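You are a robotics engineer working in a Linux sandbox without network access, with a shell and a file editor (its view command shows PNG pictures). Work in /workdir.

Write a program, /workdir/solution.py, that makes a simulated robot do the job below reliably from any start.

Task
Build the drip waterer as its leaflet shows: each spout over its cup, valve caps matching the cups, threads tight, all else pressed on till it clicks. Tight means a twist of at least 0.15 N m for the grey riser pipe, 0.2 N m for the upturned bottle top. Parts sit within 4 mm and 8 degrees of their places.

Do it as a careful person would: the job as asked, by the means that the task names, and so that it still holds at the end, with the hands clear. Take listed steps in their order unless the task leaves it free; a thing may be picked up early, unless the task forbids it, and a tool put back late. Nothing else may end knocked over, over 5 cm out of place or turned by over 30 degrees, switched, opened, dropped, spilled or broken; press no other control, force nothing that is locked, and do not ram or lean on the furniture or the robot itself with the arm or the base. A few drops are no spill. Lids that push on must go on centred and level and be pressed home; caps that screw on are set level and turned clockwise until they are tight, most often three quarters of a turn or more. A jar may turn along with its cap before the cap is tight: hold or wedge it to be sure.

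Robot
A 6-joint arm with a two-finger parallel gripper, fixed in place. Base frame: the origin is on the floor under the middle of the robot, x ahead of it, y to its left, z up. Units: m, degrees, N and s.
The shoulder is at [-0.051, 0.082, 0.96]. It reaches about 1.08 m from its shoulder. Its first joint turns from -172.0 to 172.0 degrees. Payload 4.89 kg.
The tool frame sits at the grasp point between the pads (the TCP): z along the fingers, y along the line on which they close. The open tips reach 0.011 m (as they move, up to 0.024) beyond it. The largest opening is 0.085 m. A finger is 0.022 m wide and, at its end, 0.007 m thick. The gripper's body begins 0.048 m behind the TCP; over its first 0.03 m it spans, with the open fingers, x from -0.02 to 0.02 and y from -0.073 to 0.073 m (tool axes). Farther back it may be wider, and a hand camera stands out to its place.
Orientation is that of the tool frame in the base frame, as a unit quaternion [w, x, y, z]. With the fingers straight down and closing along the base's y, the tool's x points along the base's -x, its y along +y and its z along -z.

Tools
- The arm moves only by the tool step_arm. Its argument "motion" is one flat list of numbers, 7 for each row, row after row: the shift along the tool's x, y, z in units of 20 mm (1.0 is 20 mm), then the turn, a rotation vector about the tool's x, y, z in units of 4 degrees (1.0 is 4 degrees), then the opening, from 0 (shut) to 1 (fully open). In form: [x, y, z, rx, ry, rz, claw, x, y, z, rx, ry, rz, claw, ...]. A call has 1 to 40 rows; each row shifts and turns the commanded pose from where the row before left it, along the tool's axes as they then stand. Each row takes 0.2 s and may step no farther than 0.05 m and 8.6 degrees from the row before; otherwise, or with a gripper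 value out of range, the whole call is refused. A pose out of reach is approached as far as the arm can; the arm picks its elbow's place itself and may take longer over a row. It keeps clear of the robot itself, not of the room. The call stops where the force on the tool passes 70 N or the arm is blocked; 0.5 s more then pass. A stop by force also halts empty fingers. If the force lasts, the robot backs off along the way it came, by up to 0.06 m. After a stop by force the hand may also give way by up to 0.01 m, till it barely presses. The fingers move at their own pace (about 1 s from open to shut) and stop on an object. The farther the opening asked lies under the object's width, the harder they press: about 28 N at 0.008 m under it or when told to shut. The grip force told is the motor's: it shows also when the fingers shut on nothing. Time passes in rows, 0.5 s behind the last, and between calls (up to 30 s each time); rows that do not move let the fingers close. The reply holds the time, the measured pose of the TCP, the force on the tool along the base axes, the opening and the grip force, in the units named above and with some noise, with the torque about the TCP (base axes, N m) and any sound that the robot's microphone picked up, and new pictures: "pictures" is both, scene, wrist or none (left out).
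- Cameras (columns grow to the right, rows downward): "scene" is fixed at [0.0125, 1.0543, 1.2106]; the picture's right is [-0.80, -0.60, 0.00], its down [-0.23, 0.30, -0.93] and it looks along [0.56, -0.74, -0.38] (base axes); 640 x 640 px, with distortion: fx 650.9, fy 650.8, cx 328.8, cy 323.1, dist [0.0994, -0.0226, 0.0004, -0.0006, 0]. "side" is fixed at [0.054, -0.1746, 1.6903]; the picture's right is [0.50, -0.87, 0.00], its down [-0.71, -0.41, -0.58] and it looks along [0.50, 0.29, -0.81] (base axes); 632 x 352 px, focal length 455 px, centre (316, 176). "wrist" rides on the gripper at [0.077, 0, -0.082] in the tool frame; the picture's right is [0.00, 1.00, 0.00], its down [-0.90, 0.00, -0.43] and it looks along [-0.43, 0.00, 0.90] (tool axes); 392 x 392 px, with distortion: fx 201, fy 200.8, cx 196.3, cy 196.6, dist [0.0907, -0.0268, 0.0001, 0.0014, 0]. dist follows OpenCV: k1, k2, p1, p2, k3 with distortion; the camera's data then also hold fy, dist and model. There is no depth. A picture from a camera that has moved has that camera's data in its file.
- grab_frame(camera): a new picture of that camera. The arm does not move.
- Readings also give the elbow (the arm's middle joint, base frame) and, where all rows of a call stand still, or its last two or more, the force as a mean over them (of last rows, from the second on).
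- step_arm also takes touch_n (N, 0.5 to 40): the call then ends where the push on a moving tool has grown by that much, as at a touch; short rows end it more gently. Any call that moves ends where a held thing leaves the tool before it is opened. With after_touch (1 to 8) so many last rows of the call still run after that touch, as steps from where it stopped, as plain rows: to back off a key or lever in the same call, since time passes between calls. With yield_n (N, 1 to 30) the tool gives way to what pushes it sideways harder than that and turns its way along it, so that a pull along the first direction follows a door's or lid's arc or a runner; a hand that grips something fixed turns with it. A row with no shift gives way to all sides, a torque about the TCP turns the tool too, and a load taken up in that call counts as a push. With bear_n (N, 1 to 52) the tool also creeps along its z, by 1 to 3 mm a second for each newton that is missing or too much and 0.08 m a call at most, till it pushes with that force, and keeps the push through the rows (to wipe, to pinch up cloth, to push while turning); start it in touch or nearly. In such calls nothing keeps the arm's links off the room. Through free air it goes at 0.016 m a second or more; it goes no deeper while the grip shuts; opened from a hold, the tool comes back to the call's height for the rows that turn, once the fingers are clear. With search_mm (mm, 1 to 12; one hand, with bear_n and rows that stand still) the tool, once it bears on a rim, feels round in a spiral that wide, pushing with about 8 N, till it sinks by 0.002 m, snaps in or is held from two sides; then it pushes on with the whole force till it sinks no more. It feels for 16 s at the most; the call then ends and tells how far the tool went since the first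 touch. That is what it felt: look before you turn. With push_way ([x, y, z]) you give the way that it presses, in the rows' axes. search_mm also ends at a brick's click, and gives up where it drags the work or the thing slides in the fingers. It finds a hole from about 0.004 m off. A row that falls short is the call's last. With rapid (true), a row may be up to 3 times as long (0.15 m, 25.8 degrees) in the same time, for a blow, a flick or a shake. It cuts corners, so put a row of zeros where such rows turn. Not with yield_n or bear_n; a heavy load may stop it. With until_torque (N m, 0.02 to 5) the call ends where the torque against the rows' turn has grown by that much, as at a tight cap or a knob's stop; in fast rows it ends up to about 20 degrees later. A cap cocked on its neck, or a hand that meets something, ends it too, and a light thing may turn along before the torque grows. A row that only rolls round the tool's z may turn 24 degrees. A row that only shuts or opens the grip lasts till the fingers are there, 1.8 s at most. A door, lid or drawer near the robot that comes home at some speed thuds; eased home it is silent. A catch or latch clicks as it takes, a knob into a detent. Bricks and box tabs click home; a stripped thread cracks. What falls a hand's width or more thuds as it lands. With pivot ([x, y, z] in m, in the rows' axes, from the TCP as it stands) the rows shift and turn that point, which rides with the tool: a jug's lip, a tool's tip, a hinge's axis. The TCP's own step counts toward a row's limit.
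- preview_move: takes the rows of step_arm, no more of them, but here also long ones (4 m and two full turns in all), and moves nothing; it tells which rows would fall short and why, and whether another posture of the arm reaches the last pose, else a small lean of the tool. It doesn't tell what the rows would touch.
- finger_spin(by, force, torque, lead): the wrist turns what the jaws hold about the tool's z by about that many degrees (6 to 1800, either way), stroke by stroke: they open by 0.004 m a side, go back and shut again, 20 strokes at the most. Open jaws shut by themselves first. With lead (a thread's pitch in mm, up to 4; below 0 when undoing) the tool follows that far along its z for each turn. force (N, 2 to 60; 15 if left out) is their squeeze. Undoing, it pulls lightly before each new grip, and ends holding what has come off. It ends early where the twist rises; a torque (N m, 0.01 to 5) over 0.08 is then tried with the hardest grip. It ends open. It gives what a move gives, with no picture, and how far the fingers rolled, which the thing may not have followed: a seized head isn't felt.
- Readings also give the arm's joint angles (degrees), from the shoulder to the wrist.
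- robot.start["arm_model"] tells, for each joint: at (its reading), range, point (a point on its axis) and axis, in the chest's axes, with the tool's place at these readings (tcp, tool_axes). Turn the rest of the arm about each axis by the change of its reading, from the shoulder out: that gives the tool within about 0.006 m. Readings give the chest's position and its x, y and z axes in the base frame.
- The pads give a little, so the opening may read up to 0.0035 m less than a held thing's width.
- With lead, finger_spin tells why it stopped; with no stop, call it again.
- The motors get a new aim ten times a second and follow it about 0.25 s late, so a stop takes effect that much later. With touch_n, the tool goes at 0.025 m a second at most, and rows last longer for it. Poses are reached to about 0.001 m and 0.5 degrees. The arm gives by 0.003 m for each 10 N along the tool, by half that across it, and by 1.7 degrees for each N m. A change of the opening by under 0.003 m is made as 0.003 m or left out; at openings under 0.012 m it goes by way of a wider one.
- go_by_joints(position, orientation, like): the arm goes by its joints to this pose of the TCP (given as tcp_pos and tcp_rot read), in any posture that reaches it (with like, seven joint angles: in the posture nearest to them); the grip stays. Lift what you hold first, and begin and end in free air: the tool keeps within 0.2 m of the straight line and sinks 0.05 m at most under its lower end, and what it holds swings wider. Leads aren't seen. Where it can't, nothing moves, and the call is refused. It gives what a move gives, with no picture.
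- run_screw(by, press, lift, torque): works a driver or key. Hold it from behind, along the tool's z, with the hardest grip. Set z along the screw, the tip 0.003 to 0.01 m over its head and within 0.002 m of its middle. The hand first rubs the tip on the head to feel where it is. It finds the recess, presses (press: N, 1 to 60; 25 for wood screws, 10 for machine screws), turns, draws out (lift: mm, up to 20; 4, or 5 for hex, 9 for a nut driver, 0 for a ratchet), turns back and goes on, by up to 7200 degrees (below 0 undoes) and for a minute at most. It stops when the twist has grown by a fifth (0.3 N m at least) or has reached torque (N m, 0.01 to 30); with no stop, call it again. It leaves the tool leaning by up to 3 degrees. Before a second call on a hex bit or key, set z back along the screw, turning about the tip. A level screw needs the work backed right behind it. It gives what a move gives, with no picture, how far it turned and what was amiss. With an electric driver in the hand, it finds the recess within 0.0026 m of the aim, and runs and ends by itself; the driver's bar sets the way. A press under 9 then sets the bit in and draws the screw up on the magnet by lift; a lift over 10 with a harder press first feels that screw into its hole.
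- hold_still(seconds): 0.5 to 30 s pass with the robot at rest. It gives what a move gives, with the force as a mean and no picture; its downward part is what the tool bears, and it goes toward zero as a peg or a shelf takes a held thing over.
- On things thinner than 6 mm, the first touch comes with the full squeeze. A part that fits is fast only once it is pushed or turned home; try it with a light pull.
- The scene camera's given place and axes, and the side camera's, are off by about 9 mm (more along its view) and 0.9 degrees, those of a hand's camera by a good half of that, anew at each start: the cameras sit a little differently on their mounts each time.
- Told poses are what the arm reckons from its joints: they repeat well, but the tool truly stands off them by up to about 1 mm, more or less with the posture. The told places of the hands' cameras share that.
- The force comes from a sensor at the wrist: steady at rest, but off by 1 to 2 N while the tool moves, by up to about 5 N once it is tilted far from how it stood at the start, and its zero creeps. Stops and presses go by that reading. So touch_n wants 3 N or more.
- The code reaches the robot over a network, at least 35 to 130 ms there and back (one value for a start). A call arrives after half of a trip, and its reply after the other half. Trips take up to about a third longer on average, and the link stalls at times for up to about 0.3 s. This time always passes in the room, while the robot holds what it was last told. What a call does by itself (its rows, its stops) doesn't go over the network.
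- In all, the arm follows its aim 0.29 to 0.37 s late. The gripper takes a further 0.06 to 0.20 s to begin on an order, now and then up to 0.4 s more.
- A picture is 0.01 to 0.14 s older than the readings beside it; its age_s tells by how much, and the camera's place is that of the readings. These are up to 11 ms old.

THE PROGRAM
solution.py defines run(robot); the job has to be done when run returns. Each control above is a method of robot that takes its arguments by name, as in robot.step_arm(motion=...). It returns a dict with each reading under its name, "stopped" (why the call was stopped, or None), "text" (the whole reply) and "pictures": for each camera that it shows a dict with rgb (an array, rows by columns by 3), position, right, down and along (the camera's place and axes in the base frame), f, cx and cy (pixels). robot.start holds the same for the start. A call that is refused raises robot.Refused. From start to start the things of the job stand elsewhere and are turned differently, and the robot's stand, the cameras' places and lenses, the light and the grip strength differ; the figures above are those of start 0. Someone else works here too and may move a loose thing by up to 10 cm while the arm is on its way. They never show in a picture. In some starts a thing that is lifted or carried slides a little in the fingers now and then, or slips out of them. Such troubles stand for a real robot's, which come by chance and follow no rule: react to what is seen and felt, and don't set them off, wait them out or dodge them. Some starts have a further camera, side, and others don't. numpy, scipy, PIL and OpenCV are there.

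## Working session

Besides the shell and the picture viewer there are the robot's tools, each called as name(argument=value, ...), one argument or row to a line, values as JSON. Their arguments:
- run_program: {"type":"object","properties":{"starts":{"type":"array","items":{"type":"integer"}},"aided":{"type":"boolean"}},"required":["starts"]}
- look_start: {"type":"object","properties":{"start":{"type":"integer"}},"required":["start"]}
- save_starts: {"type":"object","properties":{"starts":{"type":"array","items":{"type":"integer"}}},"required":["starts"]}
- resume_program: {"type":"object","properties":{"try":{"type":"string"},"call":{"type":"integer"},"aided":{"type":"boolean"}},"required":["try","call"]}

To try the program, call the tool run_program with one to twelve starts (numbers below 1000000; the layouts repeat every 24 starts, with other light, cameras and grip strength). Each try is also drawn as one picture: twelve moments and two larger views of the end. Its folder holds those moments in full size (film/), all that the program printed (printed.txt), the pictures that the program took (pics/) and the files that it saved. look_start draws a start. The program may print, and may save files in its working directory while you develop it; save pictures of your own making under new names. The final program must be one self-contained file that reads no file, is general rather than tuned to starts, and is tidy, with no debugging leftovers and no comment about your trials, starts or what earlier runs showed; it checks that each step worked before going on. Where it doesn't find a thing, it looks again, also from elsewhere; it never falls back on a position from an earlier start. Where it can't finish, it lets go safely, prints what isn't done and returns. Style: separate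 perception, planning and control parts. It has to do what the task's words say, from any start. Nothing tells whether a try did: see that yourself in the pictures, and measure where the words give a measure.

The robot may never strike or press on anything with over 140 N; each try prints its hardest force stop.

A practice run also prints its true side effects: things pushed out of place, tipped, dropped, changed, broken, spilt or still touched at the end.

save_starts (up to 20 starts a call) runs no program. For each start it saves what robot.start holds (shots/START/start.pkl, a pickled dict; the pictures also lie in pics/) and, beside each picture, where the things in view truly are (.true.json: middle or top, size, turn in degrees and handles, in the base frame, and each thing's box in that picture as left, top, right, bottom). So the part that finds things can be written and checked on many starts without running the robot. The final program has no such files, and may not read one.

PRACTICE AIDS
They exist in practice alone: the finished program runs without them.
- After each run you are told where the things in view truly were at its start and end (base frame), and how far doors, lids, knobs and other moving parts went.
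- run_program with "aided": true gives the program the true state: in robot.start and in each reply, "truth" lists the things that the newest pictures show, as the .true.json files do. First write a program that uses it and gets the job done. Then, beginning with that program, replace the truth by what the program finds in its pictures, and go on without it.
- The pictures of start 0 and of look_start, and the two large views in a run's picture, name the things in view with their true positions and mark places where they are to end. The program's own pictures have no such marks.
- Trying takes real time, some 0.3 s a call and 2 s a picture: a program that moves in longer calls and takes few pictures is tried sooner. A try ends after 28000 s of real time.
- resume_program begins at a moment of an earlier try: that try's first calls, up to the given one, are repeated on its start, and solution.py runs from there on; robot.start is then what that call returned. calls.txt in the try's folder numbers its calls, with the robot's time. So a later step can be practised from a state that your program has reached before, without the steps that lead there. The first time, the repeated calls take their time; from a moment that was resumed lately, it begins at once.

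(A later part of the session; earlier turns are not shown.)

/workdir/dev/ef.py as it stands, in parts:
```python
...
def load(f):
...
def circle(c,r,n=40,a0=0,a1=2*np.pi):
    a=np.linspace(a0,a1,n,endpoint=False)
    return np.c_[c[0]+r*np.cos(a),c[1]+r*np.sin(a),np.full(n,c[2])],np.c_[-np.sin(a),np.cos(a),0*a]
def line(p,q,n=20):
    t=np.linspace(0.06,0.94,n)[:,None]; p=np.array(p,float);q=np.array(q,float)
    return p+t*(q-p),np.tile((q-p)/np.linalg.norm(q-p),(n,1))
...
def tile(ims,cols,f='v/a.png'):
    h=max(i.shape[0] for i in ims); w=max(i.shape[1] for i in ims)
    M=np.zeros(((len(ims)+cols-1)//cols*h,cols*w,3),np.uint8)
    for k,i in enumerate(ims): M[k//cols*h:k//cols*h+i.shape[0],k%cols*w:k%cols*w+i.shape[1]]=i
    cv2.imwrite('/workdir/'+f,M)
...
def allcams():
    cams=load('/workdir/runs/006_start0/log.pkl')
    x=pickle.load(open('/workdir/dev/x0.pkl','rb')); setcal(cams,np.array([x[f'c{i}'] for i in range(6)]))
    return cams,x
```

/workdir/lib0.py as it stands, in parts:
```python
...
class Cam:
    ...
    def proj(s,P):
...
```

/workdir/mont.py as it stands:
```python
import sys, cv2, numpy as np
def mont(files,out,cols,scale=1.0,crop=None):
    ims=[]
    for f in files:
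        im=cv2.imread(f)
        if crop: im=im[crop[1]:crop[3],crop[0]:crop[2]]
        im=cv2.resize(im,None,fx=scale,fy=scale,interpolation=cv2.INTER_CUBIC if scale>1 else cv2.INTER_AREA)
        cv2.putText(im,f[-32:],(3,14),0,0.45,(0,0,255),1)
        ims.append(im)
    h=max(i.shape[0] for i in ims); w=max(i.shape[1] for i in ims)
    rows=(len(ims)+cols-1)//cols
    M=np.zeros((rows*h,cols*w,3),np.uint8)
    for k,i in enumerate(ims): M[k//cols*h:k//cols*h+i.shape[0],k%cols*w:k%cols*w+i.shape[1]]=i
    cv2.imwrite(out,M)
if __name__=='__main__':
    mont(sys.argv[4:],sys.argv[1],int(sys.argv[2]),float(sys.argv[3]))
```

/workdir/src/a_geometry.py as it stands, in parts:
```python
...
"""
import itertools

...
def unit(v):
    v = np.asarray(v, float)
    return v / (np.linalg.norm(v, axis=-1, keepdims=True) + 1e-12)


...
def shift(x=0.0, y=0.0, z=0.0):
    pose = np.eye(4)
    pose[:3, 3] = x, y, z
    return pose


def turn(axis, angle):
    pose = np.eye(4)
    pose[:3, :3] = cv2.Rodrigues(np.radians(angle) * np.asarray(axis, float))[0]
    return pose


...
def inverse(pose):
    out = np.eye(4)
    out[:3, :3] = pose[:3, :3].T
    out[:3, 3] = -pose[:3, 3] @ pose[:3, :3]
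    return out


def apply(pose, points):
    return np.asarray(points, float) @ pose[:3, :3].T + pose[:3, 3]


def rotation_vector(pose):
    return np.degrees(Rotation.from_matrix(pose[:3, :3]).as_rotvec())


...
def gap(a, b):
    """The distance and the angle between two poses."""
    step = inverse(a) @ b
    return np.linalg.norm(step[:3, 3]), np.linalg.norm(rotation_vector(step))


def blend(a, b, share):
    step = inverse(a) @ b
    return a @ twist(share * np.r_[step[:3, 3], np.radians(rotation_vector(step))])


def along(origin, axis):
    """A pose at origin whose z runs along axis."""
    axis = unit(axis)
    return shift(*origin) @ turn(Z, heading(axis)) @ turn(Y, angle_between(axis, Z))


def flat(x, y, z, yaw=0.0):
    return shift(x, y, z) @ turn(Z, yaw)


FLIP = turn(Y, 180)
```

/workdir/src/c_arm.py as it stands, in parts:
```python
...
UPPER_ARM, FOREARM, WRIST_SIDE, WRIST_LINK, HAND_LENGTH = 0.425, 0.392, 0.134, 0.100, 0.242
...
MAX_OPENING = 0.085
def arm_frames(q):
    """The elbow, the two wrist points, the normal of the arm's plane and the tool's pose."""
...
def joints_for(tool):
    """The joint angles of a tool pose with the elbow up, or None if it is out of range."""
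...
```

resume_program(
  try="012_start0",
  call=118,
  aided=true,
)

```text
start 0: the program ran to its end; ended at 214 s after 21 calls; force stops 0; side effects: none; picture: runs/015_start0/film.png
truly, at the start (base frame, m): slate waterer base middle [0.62, 0.204, 0.749], turned -92.0 degrees; red succulent cup middle [0.406, -0.097, 0.757], turned 76.0 degrees; orange strainer middle [0.645, 0.45, 0.74], turned -66.0 degrees; blue succulent cup middle [0.413, 0.014, 0.757], turned -83.0 degrees; white succulent cup middle [0.418, 0.495, 0.757], turned -23.0 degrees; yellow succulent cup middle [0.529, 0.538, 0.757], turned -82.0 degrees; blue valve cap middle [0.5, 0.162, 0.73], turned -142.0 degrees; yellow valve cap middle [0.359, 0.239, 0.73], turned -57.0 degrees; copper spout middle [0.619, -0.139, 0.787], turned 160.0 degrees; copper spout middle [0.562, -0.119, 0.787], turned 160.0 degrees; copper spout middle [0.675, -0.16, 0.787], turned 160.0 degrees; white valve cap middle [0.458, 0.239, 0.73], turned 160.0 degrees; copper spout middle [0.732, -0.18, 0.787], turned 160.0 degrees; black drain cap middle [0.4, 0.162, 0.73], turned -84.0 degrees; grey riser pipe middle [0.465, 0.345, 0.735], turned -44.0 degrees; red valve cap middle [0.422, 0.088, 0.73], turned 96.0 degrees
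truly, at the end (base frame, m): slate waterer base middle [0.62, 0.204, 0.749], turned -92.0 degrees; red succulent cup middle [0.406, -0.097, 0.757], turned 76.0 degrees; orange strainer middle [0.682, 0.367, 0.87], turned -68.0 degrees; blue succulent cup middle [0.413, 0.014, 0.757], turned -83.0 degrees; white succulent cup middle [0.418, 0.495, 0.757], turned -23.0 degrees; yellow succulent cup middle [0.529, 0.538, 0.757], turned -82.0 degrees; blue valve cap middle [0.5, 0.162, 0.73], turned -142.0 degrees; yellow valve cap middle [0.359, 0.239, 0.73], turned -57.0 degrees; copper spout middle [0.619, -0.139, 0.787], turned 160.0 degrees; copper spout middle [0.562, -0.119, 0.787], turned 160.0 degrees; copper spout middle [0.675, -0.16, 0.787], turned 160.0 degrees; white valve cap middle [0.458, 0.239, 0.73], turned 160.0 degrees; copper spout middle [0.732, -0.18, 0.787], turned 160.0 degrees; black drain cap middle [0.4, 0.162, 0.73], turned -84.0 degrees; grey riser pipe middle [0.682, 0.367, 0.819], turned -175.0 degrees; red valve cap middle [0.422, 0.088, 0.73], turned 96.0 degrees
, 'foot_top_z': [0.72, 0.741]}], 'pictures': {}}
{'stopped': None, 'text': 'every row is in reach', 'every row is in reach': '', 'truth': [{'name': 'slate waterer base', 'centre': [0.62, 0.204, 0.749], 'size': [0.4, 0.16, 0.058], 'yaw': -92.0, 'tilt': 0, 'foot_top_z': [0.72, 0.778]}, {'name': 'red succulent cup', 'centre': [0.406, -0.097, 0.757], 'size': [0.072, 0.054, 0.074], 'yaw': 76.0, 'tilt': 0, 'foot_top_z': [0.72, 0.794]}, {'name': 'orange strainer', 'centre': [0.682, 0.367, 0.87], 'size': [0.017, 0.017, 0.041], 'yaw': -68.0, 'tilt': 0, 'foot_top_z': [0.849, 0.89]}, {'name': 'blue succulent cup', 'centre': [0.413, 0.014, 0.757], 'size': [0.072, 0.054, 0.074], 'yaw': -83.0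, 'tilt': 0, 'foot_top_z': [0.72, 0.794]}, {'name': 'white succulent cup', 'centre': [0.418, 0.495, 0.757], 'size': [0.072, 0.054, 0.074], 'yaw': -23.0, 'tilt': 0, 'foot_top_z': [0.72, 0.794]}, {'name': 'yellow succulent cup', 'centre': [0.529, 0.538, 0.757], 'size': [0.072, 0.054, 0.074], 'yaw': -82.0, 'tilt': 0, 'foot_top_z': [0.72, 0.794]}, {'name': 'blue valve cap', 'centre': [0.5, 0.162, 0.73], 'size': [0.023, 0.023, 0.021], 'yaw': -142.0, 'tilt': 0, 'foot_top_z': [0.72, 0.741]}, {'name': 'yellow valve cap', 'centre': [0.359, 0.239, 0.73], 'size': [0.023, 0.023, 0.021], 'yaw': -57.0, 'tilt': 0, 'foot_top_z': [0.72, 0.741]}, {'name': 'copper spout', 'centre': [0.619, -0.139, 0.787], 'size': [0.018, 0.075, 0.111], 'yaw': 160.0, 'tilt': 1, 'foot_top_z': [0.731, 0.844]}, {'name': 'copper spout', 'centre': [0.562, -0.119, 0.787], 'size': [0.018, 0.075, 0.111], 'yaw': 160.0, 'tilt': 1, 'foot_top_z': [0.731, 0.844]}, {'name': 'copper spout', 'centre': [0.675, -0.16, 0.787], 'size': [0.018, 0.075, 0.111], 'yaw': 160.0, 'tilt': 1, 'foot_top_z': [0.731, 0.844]}, {'name': 'white valve cap', 'centre': [0.458, 0.239, 0.73], 'size': [0.023, 0.023, 0.021], 'yaw': 160.0, 'tilt': 0, 'foot_top_z': [0.72, 0.741]}, {'name': 'copper spout', 'centre': [0.732, -0.18, 0.787], 'size': [0.018, 0.075, 0.111], 'yaw': 160.0, 'tilt': 1, 'foot_top_z': [0.731, 0.844]}, {'name': 'black drain cap', 'centre': [0.4, 0.162, 0.73], 'size': [0.02, 0.02, 0.02], 'yaw': -84.0, 'tilt': 0, 'foot_top_z': [0.72, 0.74]}, {'name': 'grey riser pipe', 'centre': [0.682, 0.367, 0.819], 'size': [0.032, 0.032, 0.11], 'yaw': -175.0, 'tilt': 0, 'foot_top_z': [0.764, 0.874]}, {'name': 'red valve cap', 'centre': [0.422, 0.088, 0.73], 'size': [0.023, 0.023, 0.021], 'yaw': 96.0, 'tilt': 0, 'foot_top_z': [0.72, 0.741]}], 'pictures':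 {}}
```

```bash
cd /workdir; cat runs/015_start0/printed.txt | cut -c1-260 | head -12
```

```text
start t=192.4 p=[682.6 367.3 979.1] z=[0. 0.] F=[0.0, 0.0, -1.0] T=[0.0, 0.02, 0.0] o=0.0 ff=22.9 q6=19.7 mean force: [0.24, -0.07, -1.07]
grip t=197.6 p=[681.9 366.9 900.4] z=[0. 0.] F=[-0.5, 0.4, 0.0] T=[-0.07, -0.07, 0.0] o=0.0168 ff=28.0 q6=19.7 mean force: [-0.44, 0.24, -0.21]
pull t=199.0 p=[682.  366.7 902.4] z=[0. 0.] F=[-0.1, -0.1, -0.3] T=[0.02, 0.0, 0.01] o=0.0168 ff=27.8 q6=19.7 mean force: [-0.17, -0.17, -0.3]
pull t=200.4 p=[681.9 366.8 904.4] z=[0. 0.] F=[0.0, 0.1, -0.1] T=[-0.02, 0.0, 0.01] o=0.0168 ff=27.6 q6=19.7 mean force: [-0.12, 0.0, -0.27]
[('orange strainer', [0.683, 0.367, 0.874], -67.0, 0, [0.853, 0.894])]
0 [0.5496, 0.1997, 0.9501] [0.0, -0.001, 1.0, 0.0] 206.3  1.0
0.0003 [0.5497, 0.1998, 0.9501] [0.0, -0.001, 1.0, 0.0] 207.3  0.59
0.0006 [0.5505, 0.2005, 0.95] [0.0, -0.001, 1.0, 0.0] 208.3  0.55
0.0009 [0.5505, 0.2005, 0.95] [0.0, -0.001, 1.0, 0.0] 209.3  0.47
0.003 [0.5534, 0.2002, 0.9503] [0.0, -0.001, 1.0, 0.0] 210.3  0.46
0.0 [0.5498, 0.1997, 0.9501] [0.0, -0.001, 1.0, 0.0] 211.3  0.44
0.01 [0.5603, 0.2001, 0.95] [-0.001, -0.001, 1.0, 0.0] 212.3  0.42
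```

```bash
cd /workdir/src
cat > a2_shapes.py <<'E'


# ======================================================================================
# Shapes: what a model is made of, how far it is from a point and how its outline looks
# ======================================================================================

class Solids:
    """A set of boxes and of cylinders that are round about their own z."""

    def __init__(self, poses=(), halves=(), is_round=()):
        self.poses = np.array(poses, float).reshape(-1, 4, 4)
        self.halves = np.array(halves, float).reshape(-1, 3)
        self.is_round = np.array(is_round, bool)

    @staticmethod
    def join(sets):
        sets = [Solids(), *sets]
        return Solids(*(np.concatenate([getattr(s, key) for s in sets]) for key in ("poses", "halves", "is_round")))

    def moved(self, pose):
        return Solids(pose @ self.poses, self.halves, self.is_round)

    def grown(self, margin):
        return Solids(self.poses, np.maximum(self.halves + margin, 1e-4), self.is_round)

    def only(self, chosen):
        return Solids(self.poses[chosen], self.halves[chosen], self.is_round[chosen])

    def near(self, point, radius):
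        return self.only(self.distances([point])[:, 0] < radius)

    def local(self, points):
        return (np.asarray(points, float)[None] - self.poses[:, None, :3, 3]) @ self.poses[:, :3, :3]

    def distances(self, points):
        """Signed distances, solids by points."""
        q = np.abs(self.local(points))
        q[self.is_round, :, :2] = np.linalg.norm(q[self.is_round, :, :2], axis=2, keepdims=True) * [1, -1]
        q -= self.halves[:, None]
        return np.linalg.norm(np.maximum(q, 0), axis=2) + np.minimum(q.max(axis=2), 0)

    def distance(self, points):
        return self.distances(points).min(axis=0, initial=1.0)

    def hide(self, points, eye):
        """Which of the points the eye cannot see for these solids."""
        if not len(points):
            return np.zeros(0, bool)
        middle = points.mean(axis=0)
        reach = np.linalg.norm(points - middle, axis=1).max() + np.linalg.norm(eye - middle) / 20
        near = self.only(self.distances(np.linspace(middle, eye, 11)).min(axis=1) < reach)
        start = near.local(points)
        ray = near.local([eye]) - start + 1e-9
        low, high = (-near.halves[:, None] - start) / ray, (near.halves[:, None] - start) / ray
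        enter, leave = np.minimum(low, high), np.maximum(low, high)
        s, d = start[near.is_round, :, :2], ray[near.is_round, :, :2]
        a, b = (d * d).sum(axis=2), (s * d).sum(axis=2)
        root = b * b - a * ((s * s).sum(axis=2) - near.halves[near.is_round, :1] ** 2)
        root = np.sign(root) * np.sqrt(np.abs(root))
        enter[near.is_round, :, 0], leave[near.is_round, :, 0] = (-b - root) / a, (-b + root) / a
        return (np.maximum(enter.max(axis=2), 0) < np.minimum(leave.min(axis=2), 1)).any(axis=0)

    def spheres(self):
        """Rows of centre and radius that fill the solids, for collision checks."""
        rows = []
        for pose, half, is_round in zip(self.poses, self.halves, self.is_round):
            radius = max(half.min(), half.max() / 8)
            counts = np.ceil(np.maximum(half - radius, 0) / radius / 0.7 - 1e-6).astype(int) + 1
            grid = np.array(list(itertools.product(*(np.linspace(-1, 1, n) for n in counts))))
            grid *= np.maximum(half - radius, 0)
            if is_round:
                grid[:, :2] *= np.minimum(1, (half[0] - radius) / (np.hypot(*grid[:, :2].T) + 1e-9))[:, None]
            rows.append(np.c_[apply(pose, grid), np.full(len(grid), radius)])
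        return np.concatenate(rows)


def cuboid(x, y, z):
    """The solid that spans the given ranges."""
    low, high = np.array([x, y, z], float).T
    return Solids([shift(*(low + high) / 2)], [np.abs(high - low) / 2], [False])


def rod(start, end, radius):
    start, end = np.asarray(start, float), np.asarray(end, float)
    half = np.linalg.norm(end - start) / 2
    return Solids([along((start + end) / 2, end - start)], [[radius, radius, half]], [True])


class Lathe:
    """A body of revolution about a vertical line; its profile lists (radius, height) from the foot up."""

    def __init__(self, colour, profile, at=(0.0, 0.0), trust=1.0):
        self.colour, self.origin, self.trust = colour, np.array([*at, 0.0]), trust
        self.profile = p = np.array([(0, profile[0][1]), *profile, (0, profile[-1][1])], float)
        step = np.diff(p, axis=0)
        self.lengths = np.linalg.norm(step, axis=1)
        self.normals = np.c_[step[:, 1], -step[:, 0]] / self.lengths[:, None]
        self.solids = Solids.join(rod(self.origin + a[1] * Z, self.origin + b[1] * Z, max(a[0], b[0]) * 0.7
                                      + min(a[0], b[0]) * 0.3) for a, b in zip(p, p[1:]) if b[1] > a[1])
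        counts = np.ceil(self.lengths / 0.004).astype(int)
        self.face = np.repeat(np.arange(len(step)), counts)
        self.samples = np.concatenate([a + d * ((np.arange(n) + 0.5) / n)[:, None]
                                       for a, d, n in zip(p, step, counts)])

    @staticmethod
    def spin(profile_vectors, angle):
        r, z = profile_vectors.T
        return np.c_[r * np.cos(angle), r * np.sin(angle), z]

    def unhidden(self, points, eye):
        probes = points[:, None] + unit(eye - points)[:, None] * np.geomspace(0.002, 0.12, 16)[:, None]
        r, z = self.profile[1:-1].T
        wall = np.interp(probes[..., 2], z + 1e-7 * np.arange(len(z)), r, left=0, right=0)
        return (np.hypot(probes[..., 0], probes[..., 1]) + 0.0005 > wall).all(axis=1)

    def outline(self, eye):
        """Points, tangents and weights of the silhouette and of the sharp rims."""
        eye = eye - self.origin
        distance, bearing = np.hypot(eye[0], eye[1]) + 1e-9, np.arctan2(eye[1], eye[0])
        normal = self.normals[self.face]
        cosine = ((self.samples - [0, eye[2]]) * normal).sum(axis=1) / (np.maximum(normal[:, 0], 1e-3) * distance)
        on = (np.abs(cosine) < 0.97) & (normal[:, 0] > 0.2)
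        parts = []
        for side in (1, -1):
            angle = bearing + side * np.arccos(cosine[on])
            parts.append((self.spin(self.samples[on], angle), self.spin(normal[on, ::-1] * [-1, 1], angle),
                          np.ones(on.sum())))
        for (r, z), below, above in zip(self.profile[1:-1], self.normals, self.normals[1:]):
            if below[0] * above[1] <= below[1] * above[0]:
                continue
            angle = np.linspace(0, 2 * np.pi, int(np.clip(r / 0.0005, 10, 44)), endpoint=False)
            facing = [n[0] * (distance * np.cos(angle - bearing) - r) + n[1] * (eye[2] - z) > 0 for n in (below, above)]
            weight = (facing[0] != facing[1]) + 0.4 * (facing[0] & facing[1]) * (below @ above < 0.7)
            parts.append((self.spin(np.array([[r, z]] * len(angle)), angle),
                          np.c_[-np.sin(angle), np.cos(angle), 0 * angle], weight))
        points, tangents, weights = (np.concatenate(column) for column in zip(*parts))
        keep = weights > 0
        keep[keep] = self.unhidden(points[keep], eye)
        return points[keep] + self.origin, tangents[keep], weights[keep] * self.trust

    def skin(self, eye):
        """Points of the surface that face the eye."""
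        eye = eye - self.origin
        rows = np.repeat(np.arange(len(self.face)), 5)
        angle = np.arctan2(eye[1], eye[0]) + np.tile([-2.4, -0.8, 0, 0.8, 2.4], len(self.face))
        points, normals = self.spin(self.samples[rows], angle), self.spin(self.normals[self.face[rows]], angle)
        points = points[(normals * unit(eye - points)).sum(axis=1) > 0.4]
        return points[self.unhidden(points, eye)] + self.origin


class Slab:
    """A box with round holes in its top, given as (x, y, radius); only the rims of its top are traced."""

    def __init__(self, colour, x, y, z, holes=(), trust=1.0):
        self.colour, self.solids, self.trust = colour, cuboid(x, y, z), trust
        corners = np.array([(x[0], y[0], z[1]), (x[1], y[0], z[1]), (x[1], y[1], z[1]), (x[0], y[1], z[1])])
        points, tangents = [], []
        for a, b in zip(corners, np.roll(corners, -1, axis=0)):
            points.append(np.linspace(a, b, int(np.clip(np.linalg.norm(b - a) / 0.006, 8, 30)))[1:-1])
            tangents.append(np.tile(unit(b - a), (len(points[-1]), 1)))
        angle = np.linspace(0, 2 * np.pi, 32, endpoint=False)
        grid = np.array([(u, v, z[1]) for u in np.linspace(*x, 14)[1:-1] for v in np.linspace(*y, 8)[1:-1]])
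        for u, v, radius in holes:
            points.append(np.c_[u + radius * np.cos(angle), v + radius * np.sin(angle), z[1] + 0 * angle])
            tangents.append(np.c_[np.sin(angle), -np.cos(angle), 0 * angle])
            grid = grid[np.hypot(grid[:, 0] - u, grid[:, 1] - v) > radius + 0.003]
        self.points, self.tangents, self.grid = np.concatenate(points), np.concatenate(tangents), grid

    def outline(self, eye):
        keep = (np.cross(self.tangents, Z) * unit(eye - self.points)).sum(axis=1) < 0.02
        return self.points[keep], self.tangents[keep], np.full(keep.sum(), self.trust)

    def skin(self, eye):
        return self.grid


class Tube:
    """A round bar along a path of points."""

    def __init__(self, colour, path, radius, trust=1.0):
        self.colour, self.radius, self.trust = colour, radius, trust
        path = np.array(path, float)
        self.solids = Solids.join(rod(a, b, radius) for a, b in zip(path, path[1:]))
        self.points = np.concatenate([np.linspace(a, b, 2 * n + 1)[1::2] for a, b in zip(path, path[1:])
                                      for n in [int(np.clip(np.linalg.norm(b - a) / 0.004, 1, 24))]])
        self.tangents = unit(np.gradient(self.points, axis=0))

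    def outline(self, eye):
        side = np.cross(self.tangents, unit(eye - self.points))
        keep = np.linalg.norm(side, axis=1) > 0.4
        points, tangents, side = self.points[keep], self.tangents[keep], unit(side[keep]) * self.radius
        return np.r_[points + side, points - side], np.r_[tangents, tangents], np.full(2 * keep.sum(), self.trust)

    def skin(self, eye):
        return self.points + unit(eye - self.points) * self.radius
E
cat >> c_arm.py <<'E'


CAMERA_MOUNT = shift(0.07694, -0.00007, -0.08134) @ turn(Y, -25.48) @ turn(Z, 90)


def tip_reach(opening):
    """How far the fingertips stand beyond the tool's point."""
    return np.sqrt(0.0575 ** 2 - (opening / 2 - 0.0057) ** 2) - 0.033


def link(start, end, width, thickness):
    """A flat link of a finger between two (y, z) points of the tool frame."""
    (y0, z0), (y1, z1) = start, end
    pose = shift(0, (y0 + y1) / 2, (z0 + z1) / 2) @ turn(X, -np.degrees(np.arctan2(y1 - y0, z1 - z0)))
    return Solids([pose], [[width / 2, thickness / 2, (np.hypot(y1 - y0, z1 - z0) + thickness) / 2]], [False])


@functools.lru_cache(maxsize=None)
def hand_solids(opening_mm):
    """The gripper without its camera, in the tool frame."""
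    inner, tip = opening_mm / 2000, tip_reach(opening_mm / 1000)
    knuckle = np.array([inner + 0.0075, tip - 0.0445])
    joint = knuckle + [0.018, -0.0065]
    swing = np.arctan2(0.037, 0.044) - np.arctan2(knuckle[0] - 0.0132, knuckle[1] + 0.0775) - 0.119
    crank = np.array([0.0306 + 0.0317 * np.cos(swing), -0.0835 + 0.0317 * np.sin(swing)])
    finger = Solids.join([cuboid((-0.011, 0.011), (inner, inner + 0.0075), (tip - 0.0375, tip)),
                          link(knuckle + [0.001, 0.020], joint, 0.016, 0.012),
                          link(knuckle, (0.0132, -0.0775), 0.039, 0.013),
                          link(joint, crank, 0.027, 0.013), link(crank, (0.0306, -0.0835), 0.027, 0.013)])
    return Solids.join([finger, finger.moved(turn(Z, 180)), cuboid((-0.02, 0.02), (-0.04, 0.04), (-0.1, -0.063)),
                        rod(-0.16 * Z, -0.08 * Z, 0.04)])


@functools.lru_cache(maxsize=None)
def hand_spheres(opening_mm):
    """The gripper with its camera and bracket, in the tool frame."""
    extras = [(0.084, 0, -0.098, 0.030), (0.06, 0, -0.115, 0.018), (0, 0, -0.165, 0.046), (0, 0, -0.2, 0.046)]
    return np.r_[hand_solids(opening_mm).spheres(), extras]


def arm_spheres(q):
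    """The wrist, the forearm and the elbow."""
    elbow, wrist, centre, normal, tool = arm_frames(q)
    bend = wrist + WRIST_SIDE * normal
    chains = [(elbow, wrist, 9, 0.055), (elbow, elbow + 0.14 * normal, 3, 0.075), (wrist, bend, 4, 0.055),
              (bend - 0.15 * (centre - bend), centre, 3, 0.055), (centre, centre - 0.02 * tool[:3, 2], 2, 0.055)]
    return np.concatenate([np.c_[np.linspace(a, b, n), np.full(n, r)] for a, b, n, r in chains])
E
sed -i 's/^import itertools/import functools\nimport itertools/' a_geometry.py
cd /workdir; cat > dev/h1.py <<'E'
import sys,pickle; sys.path.insert(0,'/workdir'); sys.path.insert(0,'/workdir/dev')
exec(''.join(open('/workdir/src/'+f).read() for f in ['a_geometry.py','a2_shapes.py','c_arm.py']))
from lib0 import quat2R,Cam
from ef import tile
print(CAMERA_MOUNT, len(hand_spheres(40)))
ims=[]
for s,cam in [(0,'scene'),(2,'scene'),(7,'scene'),(13,'scene'),(4,'side'),(10,'side')]:
    st=pickle.load(open(f'/workdir/shots/{s}/start.pkl','rb')); c=Cam(st['pictures'][cam])
    q=np.delete(st['joint angles'],2); T=arm_frames(q)[4]; H=hand_spheres(85); S=np.r_[np.c_[apply(T,H[:,:3]),H[:,3]],arm_spheres(q)]
    k=2; im=cv2.resize(c.rgb[...,::-1],None,fx=k,fy=k); m=np.zeros(im.shape[:2],np.uint8)
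    for p in S:
        u=c.proj(p[None,:3])[0]; r=c.f*p[3]/((p[:3]-c.C)@c.R[:,2]); cv2.circle(m,tuple(int(v) for v in u*k),int(r*k),255,-1)
    cv2.drawContours(im,cv2.findContours(m,cv2.RETR_LIST,cv2.CHAIN_APPROX_NONE)[0],-1,(0,255,255),1)
    u=(c.proj(apply(T,[[0,0,-0.13]]))[0]*k).astype(int); im=cv2.copyMakeBorder(im,600,600,600,600,0); ims.append(im[u[1]+320:u[1]+880,u[0]+340:u[0]+860])
tile(ims,3)
E
python3 dev/h1.py
```

```text
[[ 0.     -0.9027 -0.4302  0.0769]
 [ 1.      0.      0.     -0.0001]
 [ 0.     -0.4302  0.9027 -0.0813]
 [ 0.      0.      0.      1.    ]] 223
```

View /workdir/v/a.png

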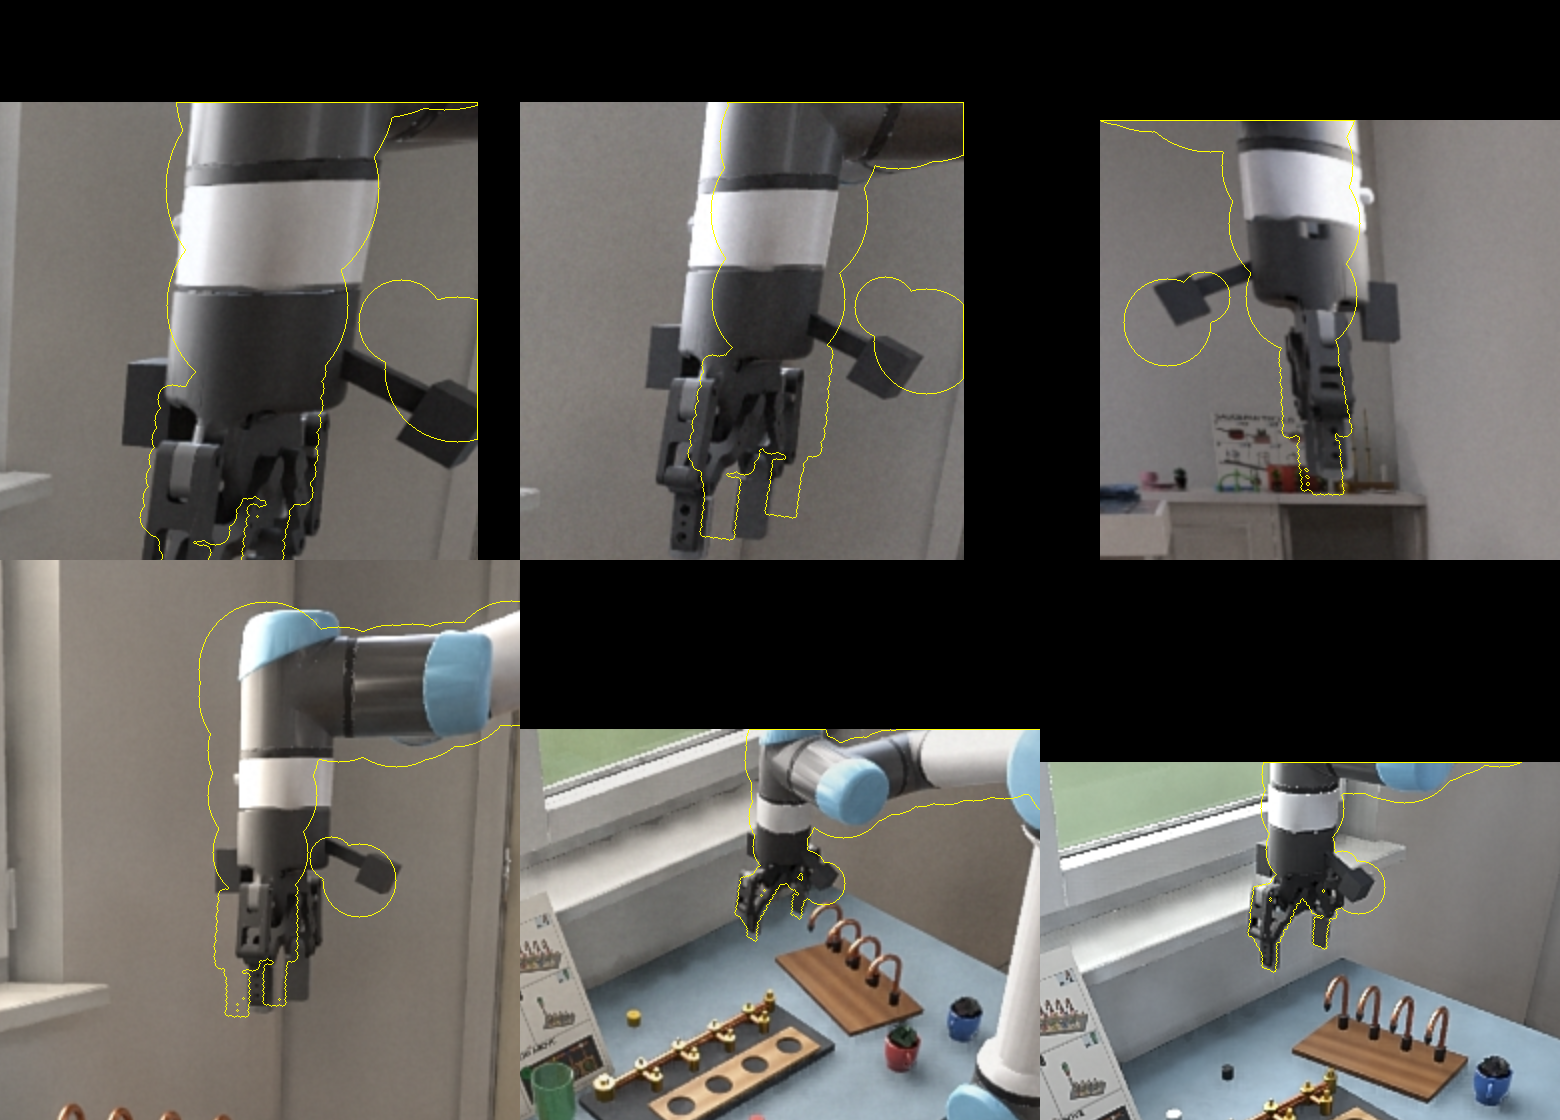

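```bash
cd /workdir/src
python3 - <<'E'
s=open('c_arm.py').read()
s=s.replace("""    extras = [(0.084, 0, -0.098, 0.030), (0.06, 0, -0.115, 0.018), (0, 0, -0.165, 0.046), (0, 0, -0.2, 0.046)]
""","""    extras = [(0.083, 0, -0.094, 0.027), (0.056, 0, -0.11, 0.016), (0, 0, -0.165, 0.046), (0, 0, -0.2, 0.046),
              *((-0.044, y, z, 0.019) for y in (-0.01, 0.01) for z in (-0.082, -0.102))]
""")
open('c_arm.py','w').write(s)
import pickle; print(pickle.load(open('/workdir/dev/x0.pkl','rb')))
E
cat > g_control.py <<'E'


# ======================================================================================
# Control
# ======================================================================================

class Trouble(Exception):
    """A step did not work as planned; the job looks again and tries anew."""


class Arm:
    """The robot's controls in terms of poses. It tracks the commanded pose, to which rows are relative."""

    def __init__(self, robot):
        self.robot, self.reading = robot, robot.start
        self.offsets = []
        self.note_offset(robot.start["pictures"]["wrist"])
        self.aim, self.asked, self.sounds = self.pose, MAX_OPENING, []

    def note_offset(self, picture):
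        """The told place of the camera gives the tool's place more finely than its own reading."""
        tool = told_pose(picture) @ inverse(CAMERA_MOUNT)
        self.offsets.append(tool[:3, 3] - self.reading["tcp_pos"])

    @property
    def pose(self):
        w, x, y, z = self.reading["tcp_rot"]
        pose = shift(*(self.reading["tcp_pos"] + np.median(self.offsets, axis=0)))
        pose[:3, :3] = Rotation.from_quat([x, y, z, w]).as_matrix()
        return pose

    @property
    def opening(self):
        return float(np.clip(self.reading["opening"], 0, MAX_OPENING))

    def rows(self, poses):
        steps = [inverse(a) @ b for a, b in zip([self.aim, *poses], poses)]
        return [float(v) for step in steps
                for v in (*step[:3, 3] / 0.02, *rotation_vector(step) / 4, self.asked / MAX_OPENING)]

    def send(self, poses, **options):
        """One call of at most 40 rows; tells whether it ran to its end."""
        self.reading = self.robot.step_arm(motion=self.rows(poses), **options)
        text = self.reading["text"]
        self.sounds += [sound for line in text.splitlines() if line.startswith("heard")
                        for sound in ("snap", "pop", "thud", "crack") if sound in line]
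        finished = not self.reading["stopped"] and "out of reach" not in text
        if not finished or "bear_n" in options:
            self.aim = self.pose
        else:
            self.aim = poses[-1] if options else blend(poses[-1], self.pose, 0.25)
        return finished

    def follow(self, poses, **options):
        return all(self.send(poses[i:i + 40], **options) for i in range(0, len(poses), 40))

    def reaches(self, poses):
        """Asks the robot whether it can follow the poses without meeting itself."""
        sparse = poses[::-max(2, -(-len(poses) // 40))][::-1]
        try:
            return "out of reach" not in self.robot.preview_move(motion=self.rows(sparse))["text"]
        except self.robot.Refused:
            return True

    def grip(self, opening):
        self.asked = float(np.clip(opening, 0, MAX_OPENING))
        self.send([self.aim])
        return self.opening

    def photograph(self):
        picture = self.robot.grab_frame(camera="wrist")["pictures"]["wrist"]
        self.note_offset(picture)
        return picture
E
grep -h "out of reach\|short" ../runs/015_start0/printed.txt | cut -c1-700
cd /workdir; cat > solution.py <<'E'
import pickle
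exec(''.join(open('/workdir/src/'+f).read() for f in ['a_geometry.py','a2_shapes.py','c_arm.py','g_control.py']))
def told_pose(p):
    T=np.eye(4); u,_,vt=np.linalg.svd(np.array([p['right'],p['down'],p['along']],float).T); T[:3,:3]=u@vt; T[:3,3]=p['position']; return T
def swing(a,b):
    qa,qb=joints_for(a),joints_for(b)
    n=int(max(abs(qb-qa).max()/3,gap(a,b)[0]/0.02))+2
    return [arm_frames(qa+(qb-qa)*i/n)[4] for i in range(1,n+1)]
def thin(a,path):
    out=[];last=a
    for p,nx in zip(path,path[1:]+[None]):
        if nx is None or gap(last,nx)[0]>0.045 or gap(last,nx)[1]>8: out.append(p); last=p
    return out
def aim_at(t,d,yaw,pitch):
    R=turn(Z,yaw)@FLIP@turn(Y,pitch); s=np.array([-np.sin(0.12),0,np.cos(0.12)])
    return shift(*(t-R[:3,:3]@(CAMERA_MOUNT[:3,3]+d*s)))@R
def run(robot):
    a=Arm(robot); log=[]
    def shot(tag):
        r=robot.grab_frame(camera='wrist'); log.append((tag,dict(a.reading,pictures=None),r['pictures']['wrist'],r.get('truth')))
    def go(T,tag):
        if joints_for(T) is None: print('no ik',tag); return
        ok=a.follow(thin(a.aim,swing(a.aim,T)))
        if not ok or 'leant' in a.reading['text']: print(tag,a.reading['text'][-200:])
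        shot(tag)
    b=[t for t in robot.start['truth'] if 'base' in t['name']][0]; bx,by=b['centre'][:2]
    a.follow([shift(0,0,(1.08-a.aim[2,3])*k/4)@a.aim for k in range(1,5)])
    for az in (-30,0,30,60):
        go(shift(0.06,0,0)@turn(Z,az)@shift(0.46,0,1.08)@FLIP@turn(Y,-5),'ring')
    for y in (0.5,0.25,0,-0.22,-0.44):
        p=np.array([bx+0.0,by+y,1.06])
        yaw=0
        while joints_for(flat(*p,yaw)@FLIP) is None: p[:2]*=0.98
        go(flat(*p,yaw)@FLIP@turn(Y,-5),'row')
    for yaw,pitch,dy in ((-110,0,-0.03),(-55,-20,0),(0,-25,0),(0,15,0),(55,-20,0),(110,0,0.0)):
        go(aim_at(np.array([bx-0.03,by+dy,0.745]),0.31,yaw,pitch),'cal')
    pickle.dump(log,open('log.pkl','wb'))
E
```

```text
{'x': np.float64(0.6194334703404215), 'y': np.float64(0.20404816418251165), 'yaw': np.float64(-1.6055977126375978), 'h0': np.float64(-0.09490912421984893), 'pitch': np.float64(0.07490195544552583), 'hy': np.float64(-0.040828066253521506), 'zt': np.float64(0.025869294625131083), 'hr': np.float64(0.021397269853835794), 'tx0': np.float64(-0.13174697583425748), 'tx1': np.float64(0.16671142036117959), 'ty0': np.float64(-0.07482285153188376), 'ty1': np.float64(-0.0068629520725473495), 'sx': np.float64(0.19976680457320514), 'sy': np.float64(0.07660944921134161), 'zs': np.float64(0.01673342460452633), 'c0': np.float64(0.002508932059308933), 'c1': np.float64(-0.0012022061870182329), 'c2': np.float64(-0.00462774469424254), 'c3': np.float64(0.009278319932049155), 'c4': np.float64(-0.0036323552552113155), 'c5': np.float64(0.0048072867412776304)}
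{'stopped': None, 'text': 'would fall short: row 2 (row 2: joint 3 at its end (1 is at the shoulder); short by 0.218 m and 0.0 degrees; no clear posture reaches the last pose from here)', 'would fall short': 'row 2 (row 2: joint 3 at its end (1 is at the shoulder); short by 0.218 m and 0.0 degrees; no clear posture reaches the last pose from here)', 'truth': [{'name': 'slate waterer base', 'centre': [0.62, 0.204, 0.749], 'size': [0.4, 0.16, 0.058], 'yaw': -92.0, 'tilt': 0, 'foot_top_z': [0.72, 0.778]}, {'name': 'red succulent cup', 'centre': [0.406, -0.097, 0.757], 'size': [0.072, 0.054, 0.074], 'yaw': 76.0, 'tilt': 0, 'foot_top_z': [0.72, 0.794]}, {'name': 'orange strainer', 'centre': [0.68
```

run_program(
  starts=[50,51],
  aided=true,
)

```text
start 50: the program ran to its end; ended at 41 s after 31 calls; force stops 0; side effects: none; picture: runs/016_start50/film.png
truly, at the start (base frame, m): slate waterer base middle [0.618, 0.296, 0.749], turned -83.0 degrees; red succulent cup middle [0.447, 0.191, 0.757], turned -38.0 degrees; orange strainer middle [0.502, 0.607, 0.728], turned -98.0 degrees; blue succulent cup middle [0.515, -0.005, 0.757], turned 77.0 degrees; white succulent cup middle [0.448, 0.535, 0.757], turned 58.0 degrees; yellow succulent cup middle [0.439, 0.369, 0.757], turned 142.0 degrees; blue valve cap middle [0.621, 0.709, 0.73], turned 19.0 degrees; yellow valve cap middle [0.413, 0.03, 0.73], turned 16.0 degrees; copper spout middle [0.699, -0.033, 0.787], turned 164.0 degrees; copper spout middle [0.642, -0.016, 0.787], turned 164.0 degrees; copper spout middle [0.757, -0.05, 0.787], turned 164.0 degrees; white valve cap middle [0.835, 0.296, 0.73], turned 113.0 degrees; copper spout middle [0.814, -0.067, 0.787], turned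 164.0 degrees; black drain cap middle [0.418, 0.095, 0.73], turned 8.0 degrees; grey riser pipe middle [0.463, 0.701, 0.735], turned -86.0 degrees; red valve cap middle [0.764, 0.312, 0.73], turned -146.0 degrees
truly, at the end (base frame, m): slate waterer base middle [0.618, 0.296, 0.749], turned -83.0 degrees; red succulent cup middle [0.447, 0.191, 0.757], turned -38.0 degrees; orange strainer middle [0.502, 0.607, 0.728], turned -98.0 degrees; blue succulent cup middle [0.515, -0.005, 0.757], turned 77.0 degrees; white succulent cup middle [0.448, 0.535, 0.757], turned 58.0 degrees; yellow succulent cup middle [0.439, 0.369, 0.757], turned 142.0 degrees; blue valve cap middle [0.621, 0.709, 0.73], turned 19.0 degrees; yellow valve cap middle [0.413, 0.03, 0.73], turned 16.0 degrees; copper spout middle [0.699, -0.033, 0.787], turned 164.0 degrees; copper spout middle [0.642, -0.016, 0.787], turned 164.0 degrees; copper spout middle [0.757, -0.05, 0.787], turned 164.0 degrees; white valve cap middle [0.835, 0.296, 0.73], turned 113.0 degrees; copper spout middle [0.814, -0.067, 0.787], turned 164.0 degrees; black drain cap middle [0.418, 0.095, 0.73], turned 8.0 degrees; grey riser pipe middle [0.463, 0.701, 0.735], turned -86.0 degrees; red valve cap middle [0.764, 0.312, 0.73], turned -146.0 degrees

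start 51: the program ran to its end; ended at 40 s after 31 calls; force stops 0; side effects: none; picture: runs/016_start51/film.png
truly, at the start (base frame, m): slate waterer base middle [0.478, 0.182, 0.749], turned -99.0 degrees; red succulent cup middle [0.274, 0.09, 0.757], turned 148.0 degrees; orange strainer middle [0.563, 0.423, 0.74], turned -29.0 degrees; blue succulent cup middle [0.337, -0.154, 0.757], turned -119.0 degrees; white succulent cup middle [0.299, 0.384, 0.757], turned 46.0 degrees; yellow succulent cup middle [0.485, 0.572, 0.757], turned -93.0 degrees; blue valve cap middle [0.262, 0.173, 0.73], turned 18.0 degrees; yellow valve cap middle [0.276, 0.263, 0.73], turned 123.0 degrees; copper spout middle [0.532, -0.142, 0.787], turned -175.0 degrees; copper spout middle [0.472, -0.147, 0.787], turned -175.0 degrees; copper spout middle [0.591, -0.136, 0.787], turned -175.0 degrees; white valve cap middle [0.32, -0.036, 0.73], turned -82.0 degrees; copper spout middle [0.651, -0.131, 0.787], turned -175.0 degrees; black drain cap middle [0.277, -0.073, 0.73], turned -93.0 degrees; grey riser pipe middle [0.433, 0.473, 0.735], turned 178.0 degrees; red valve cap middle [0.625, 0.179, 0.73], turned -15.0 degrees
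truly, at the end (base frame, m): slate waterer base middle [0.478, 0.182, 0.749], turned -99.0 degrees; red succulent cup middle [0.274, 0.09, 0.757], turned 148.0 degrees; orange strainer middle [0.563, 0.423, 0.74], turned -29.0 degrees; blue succulent cup middle [0.337, -0.154, 0.757], turned -119.0 degrees; white succulent cup middle [0.299, 0.384, 0.757], turned 46.0 degrees; yellow succulent cup middle [0.485, 0.572, 0.757], turned -93.0 degrees; blue valve cap middle [0.262, 0.173, 0.73], turned 18.0 degrees; yellow valve cap middle [0.276, 0.263, 0.73], turned 123.0 degrees; copper spout middle [0.532, -0.142, 0.787], turned -175.0 degrees; copper spout middle [0.472, -0.147, 0.787], turned -175.0 degrees; copper spout middle [0.591, -0.136, 0.787], turned -175.0 degrees; white valve cap middle [0.32, -0.036, 0.73], turned -82.0 degrees; copper spout middle [0.651, -0.131, 0.787], turned -175.0 degrees; black drain cap middle [0.277, -0.073, 0.73], turned -93.0 degrees; grey riser pipe middle [0.433, 0.473, 0.735], turned 178.0 degrees; red valve cap middle [0.625, 0.179, 0.73], turned -15.0 degrees
```

```bash
cd /workdir; sed -i 's/return "out of reach" not in self.robot.preview_move/return "fall short" not in self.robot.preview_move/' src/g_control.py; python3 mont.py v/a.png 6 0.66 runs/016_start50/pics/*wrist.png
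```

```text
(no output)
```

View /workdir/v/a.png

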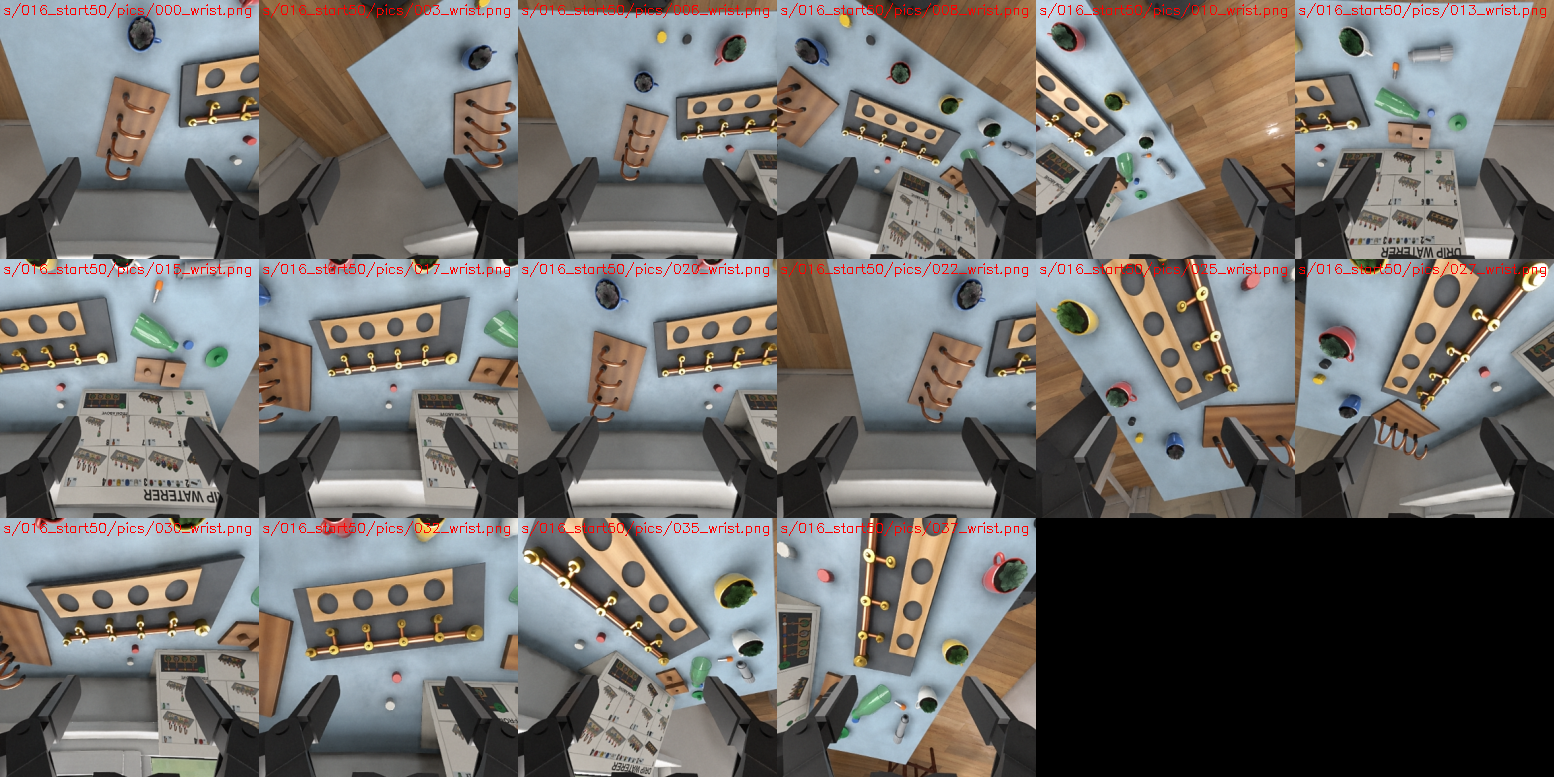

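```bash
cd /workdir; sed -i "s/shift(0.46,0,1.08)@FLIP@turn(Y,-5)/shift(0.46,0,1.08)@FLIP@turn(Y,5)/; s/go(flat(\*p,yaw)@FLIP@turn(Y,-5),'row')/go(flat(*p,yaw)@FLIP@turn(Y,8),'row')/; s/while joints_for(flat(\*p,yaw)@FLIP) is None/while joints_for(flat(*p,yaw)@FLIP@turn(Y,8)) is None/" solution.py; grep -n "turn(Y" solution.py
```

```text
15:    R=turn(Z,yaw)@FLIP@turn(Y,pitch); s=np.array([-np.sin(0.12),0,np.cos(0.12)])
29:        go(shift(0.06,0,0)@turn(Z,az)@shift(0.46,0,1.08)@FLIP@turn(Y,5),'ring')
33:        while joints_for(flat(*p,yaw)@FLIP@turn(Y,8)) is None: p[:2]*=0.98
34:        go(flat(*p,yaw)@FLIP@turn(Y,8),'row')
```

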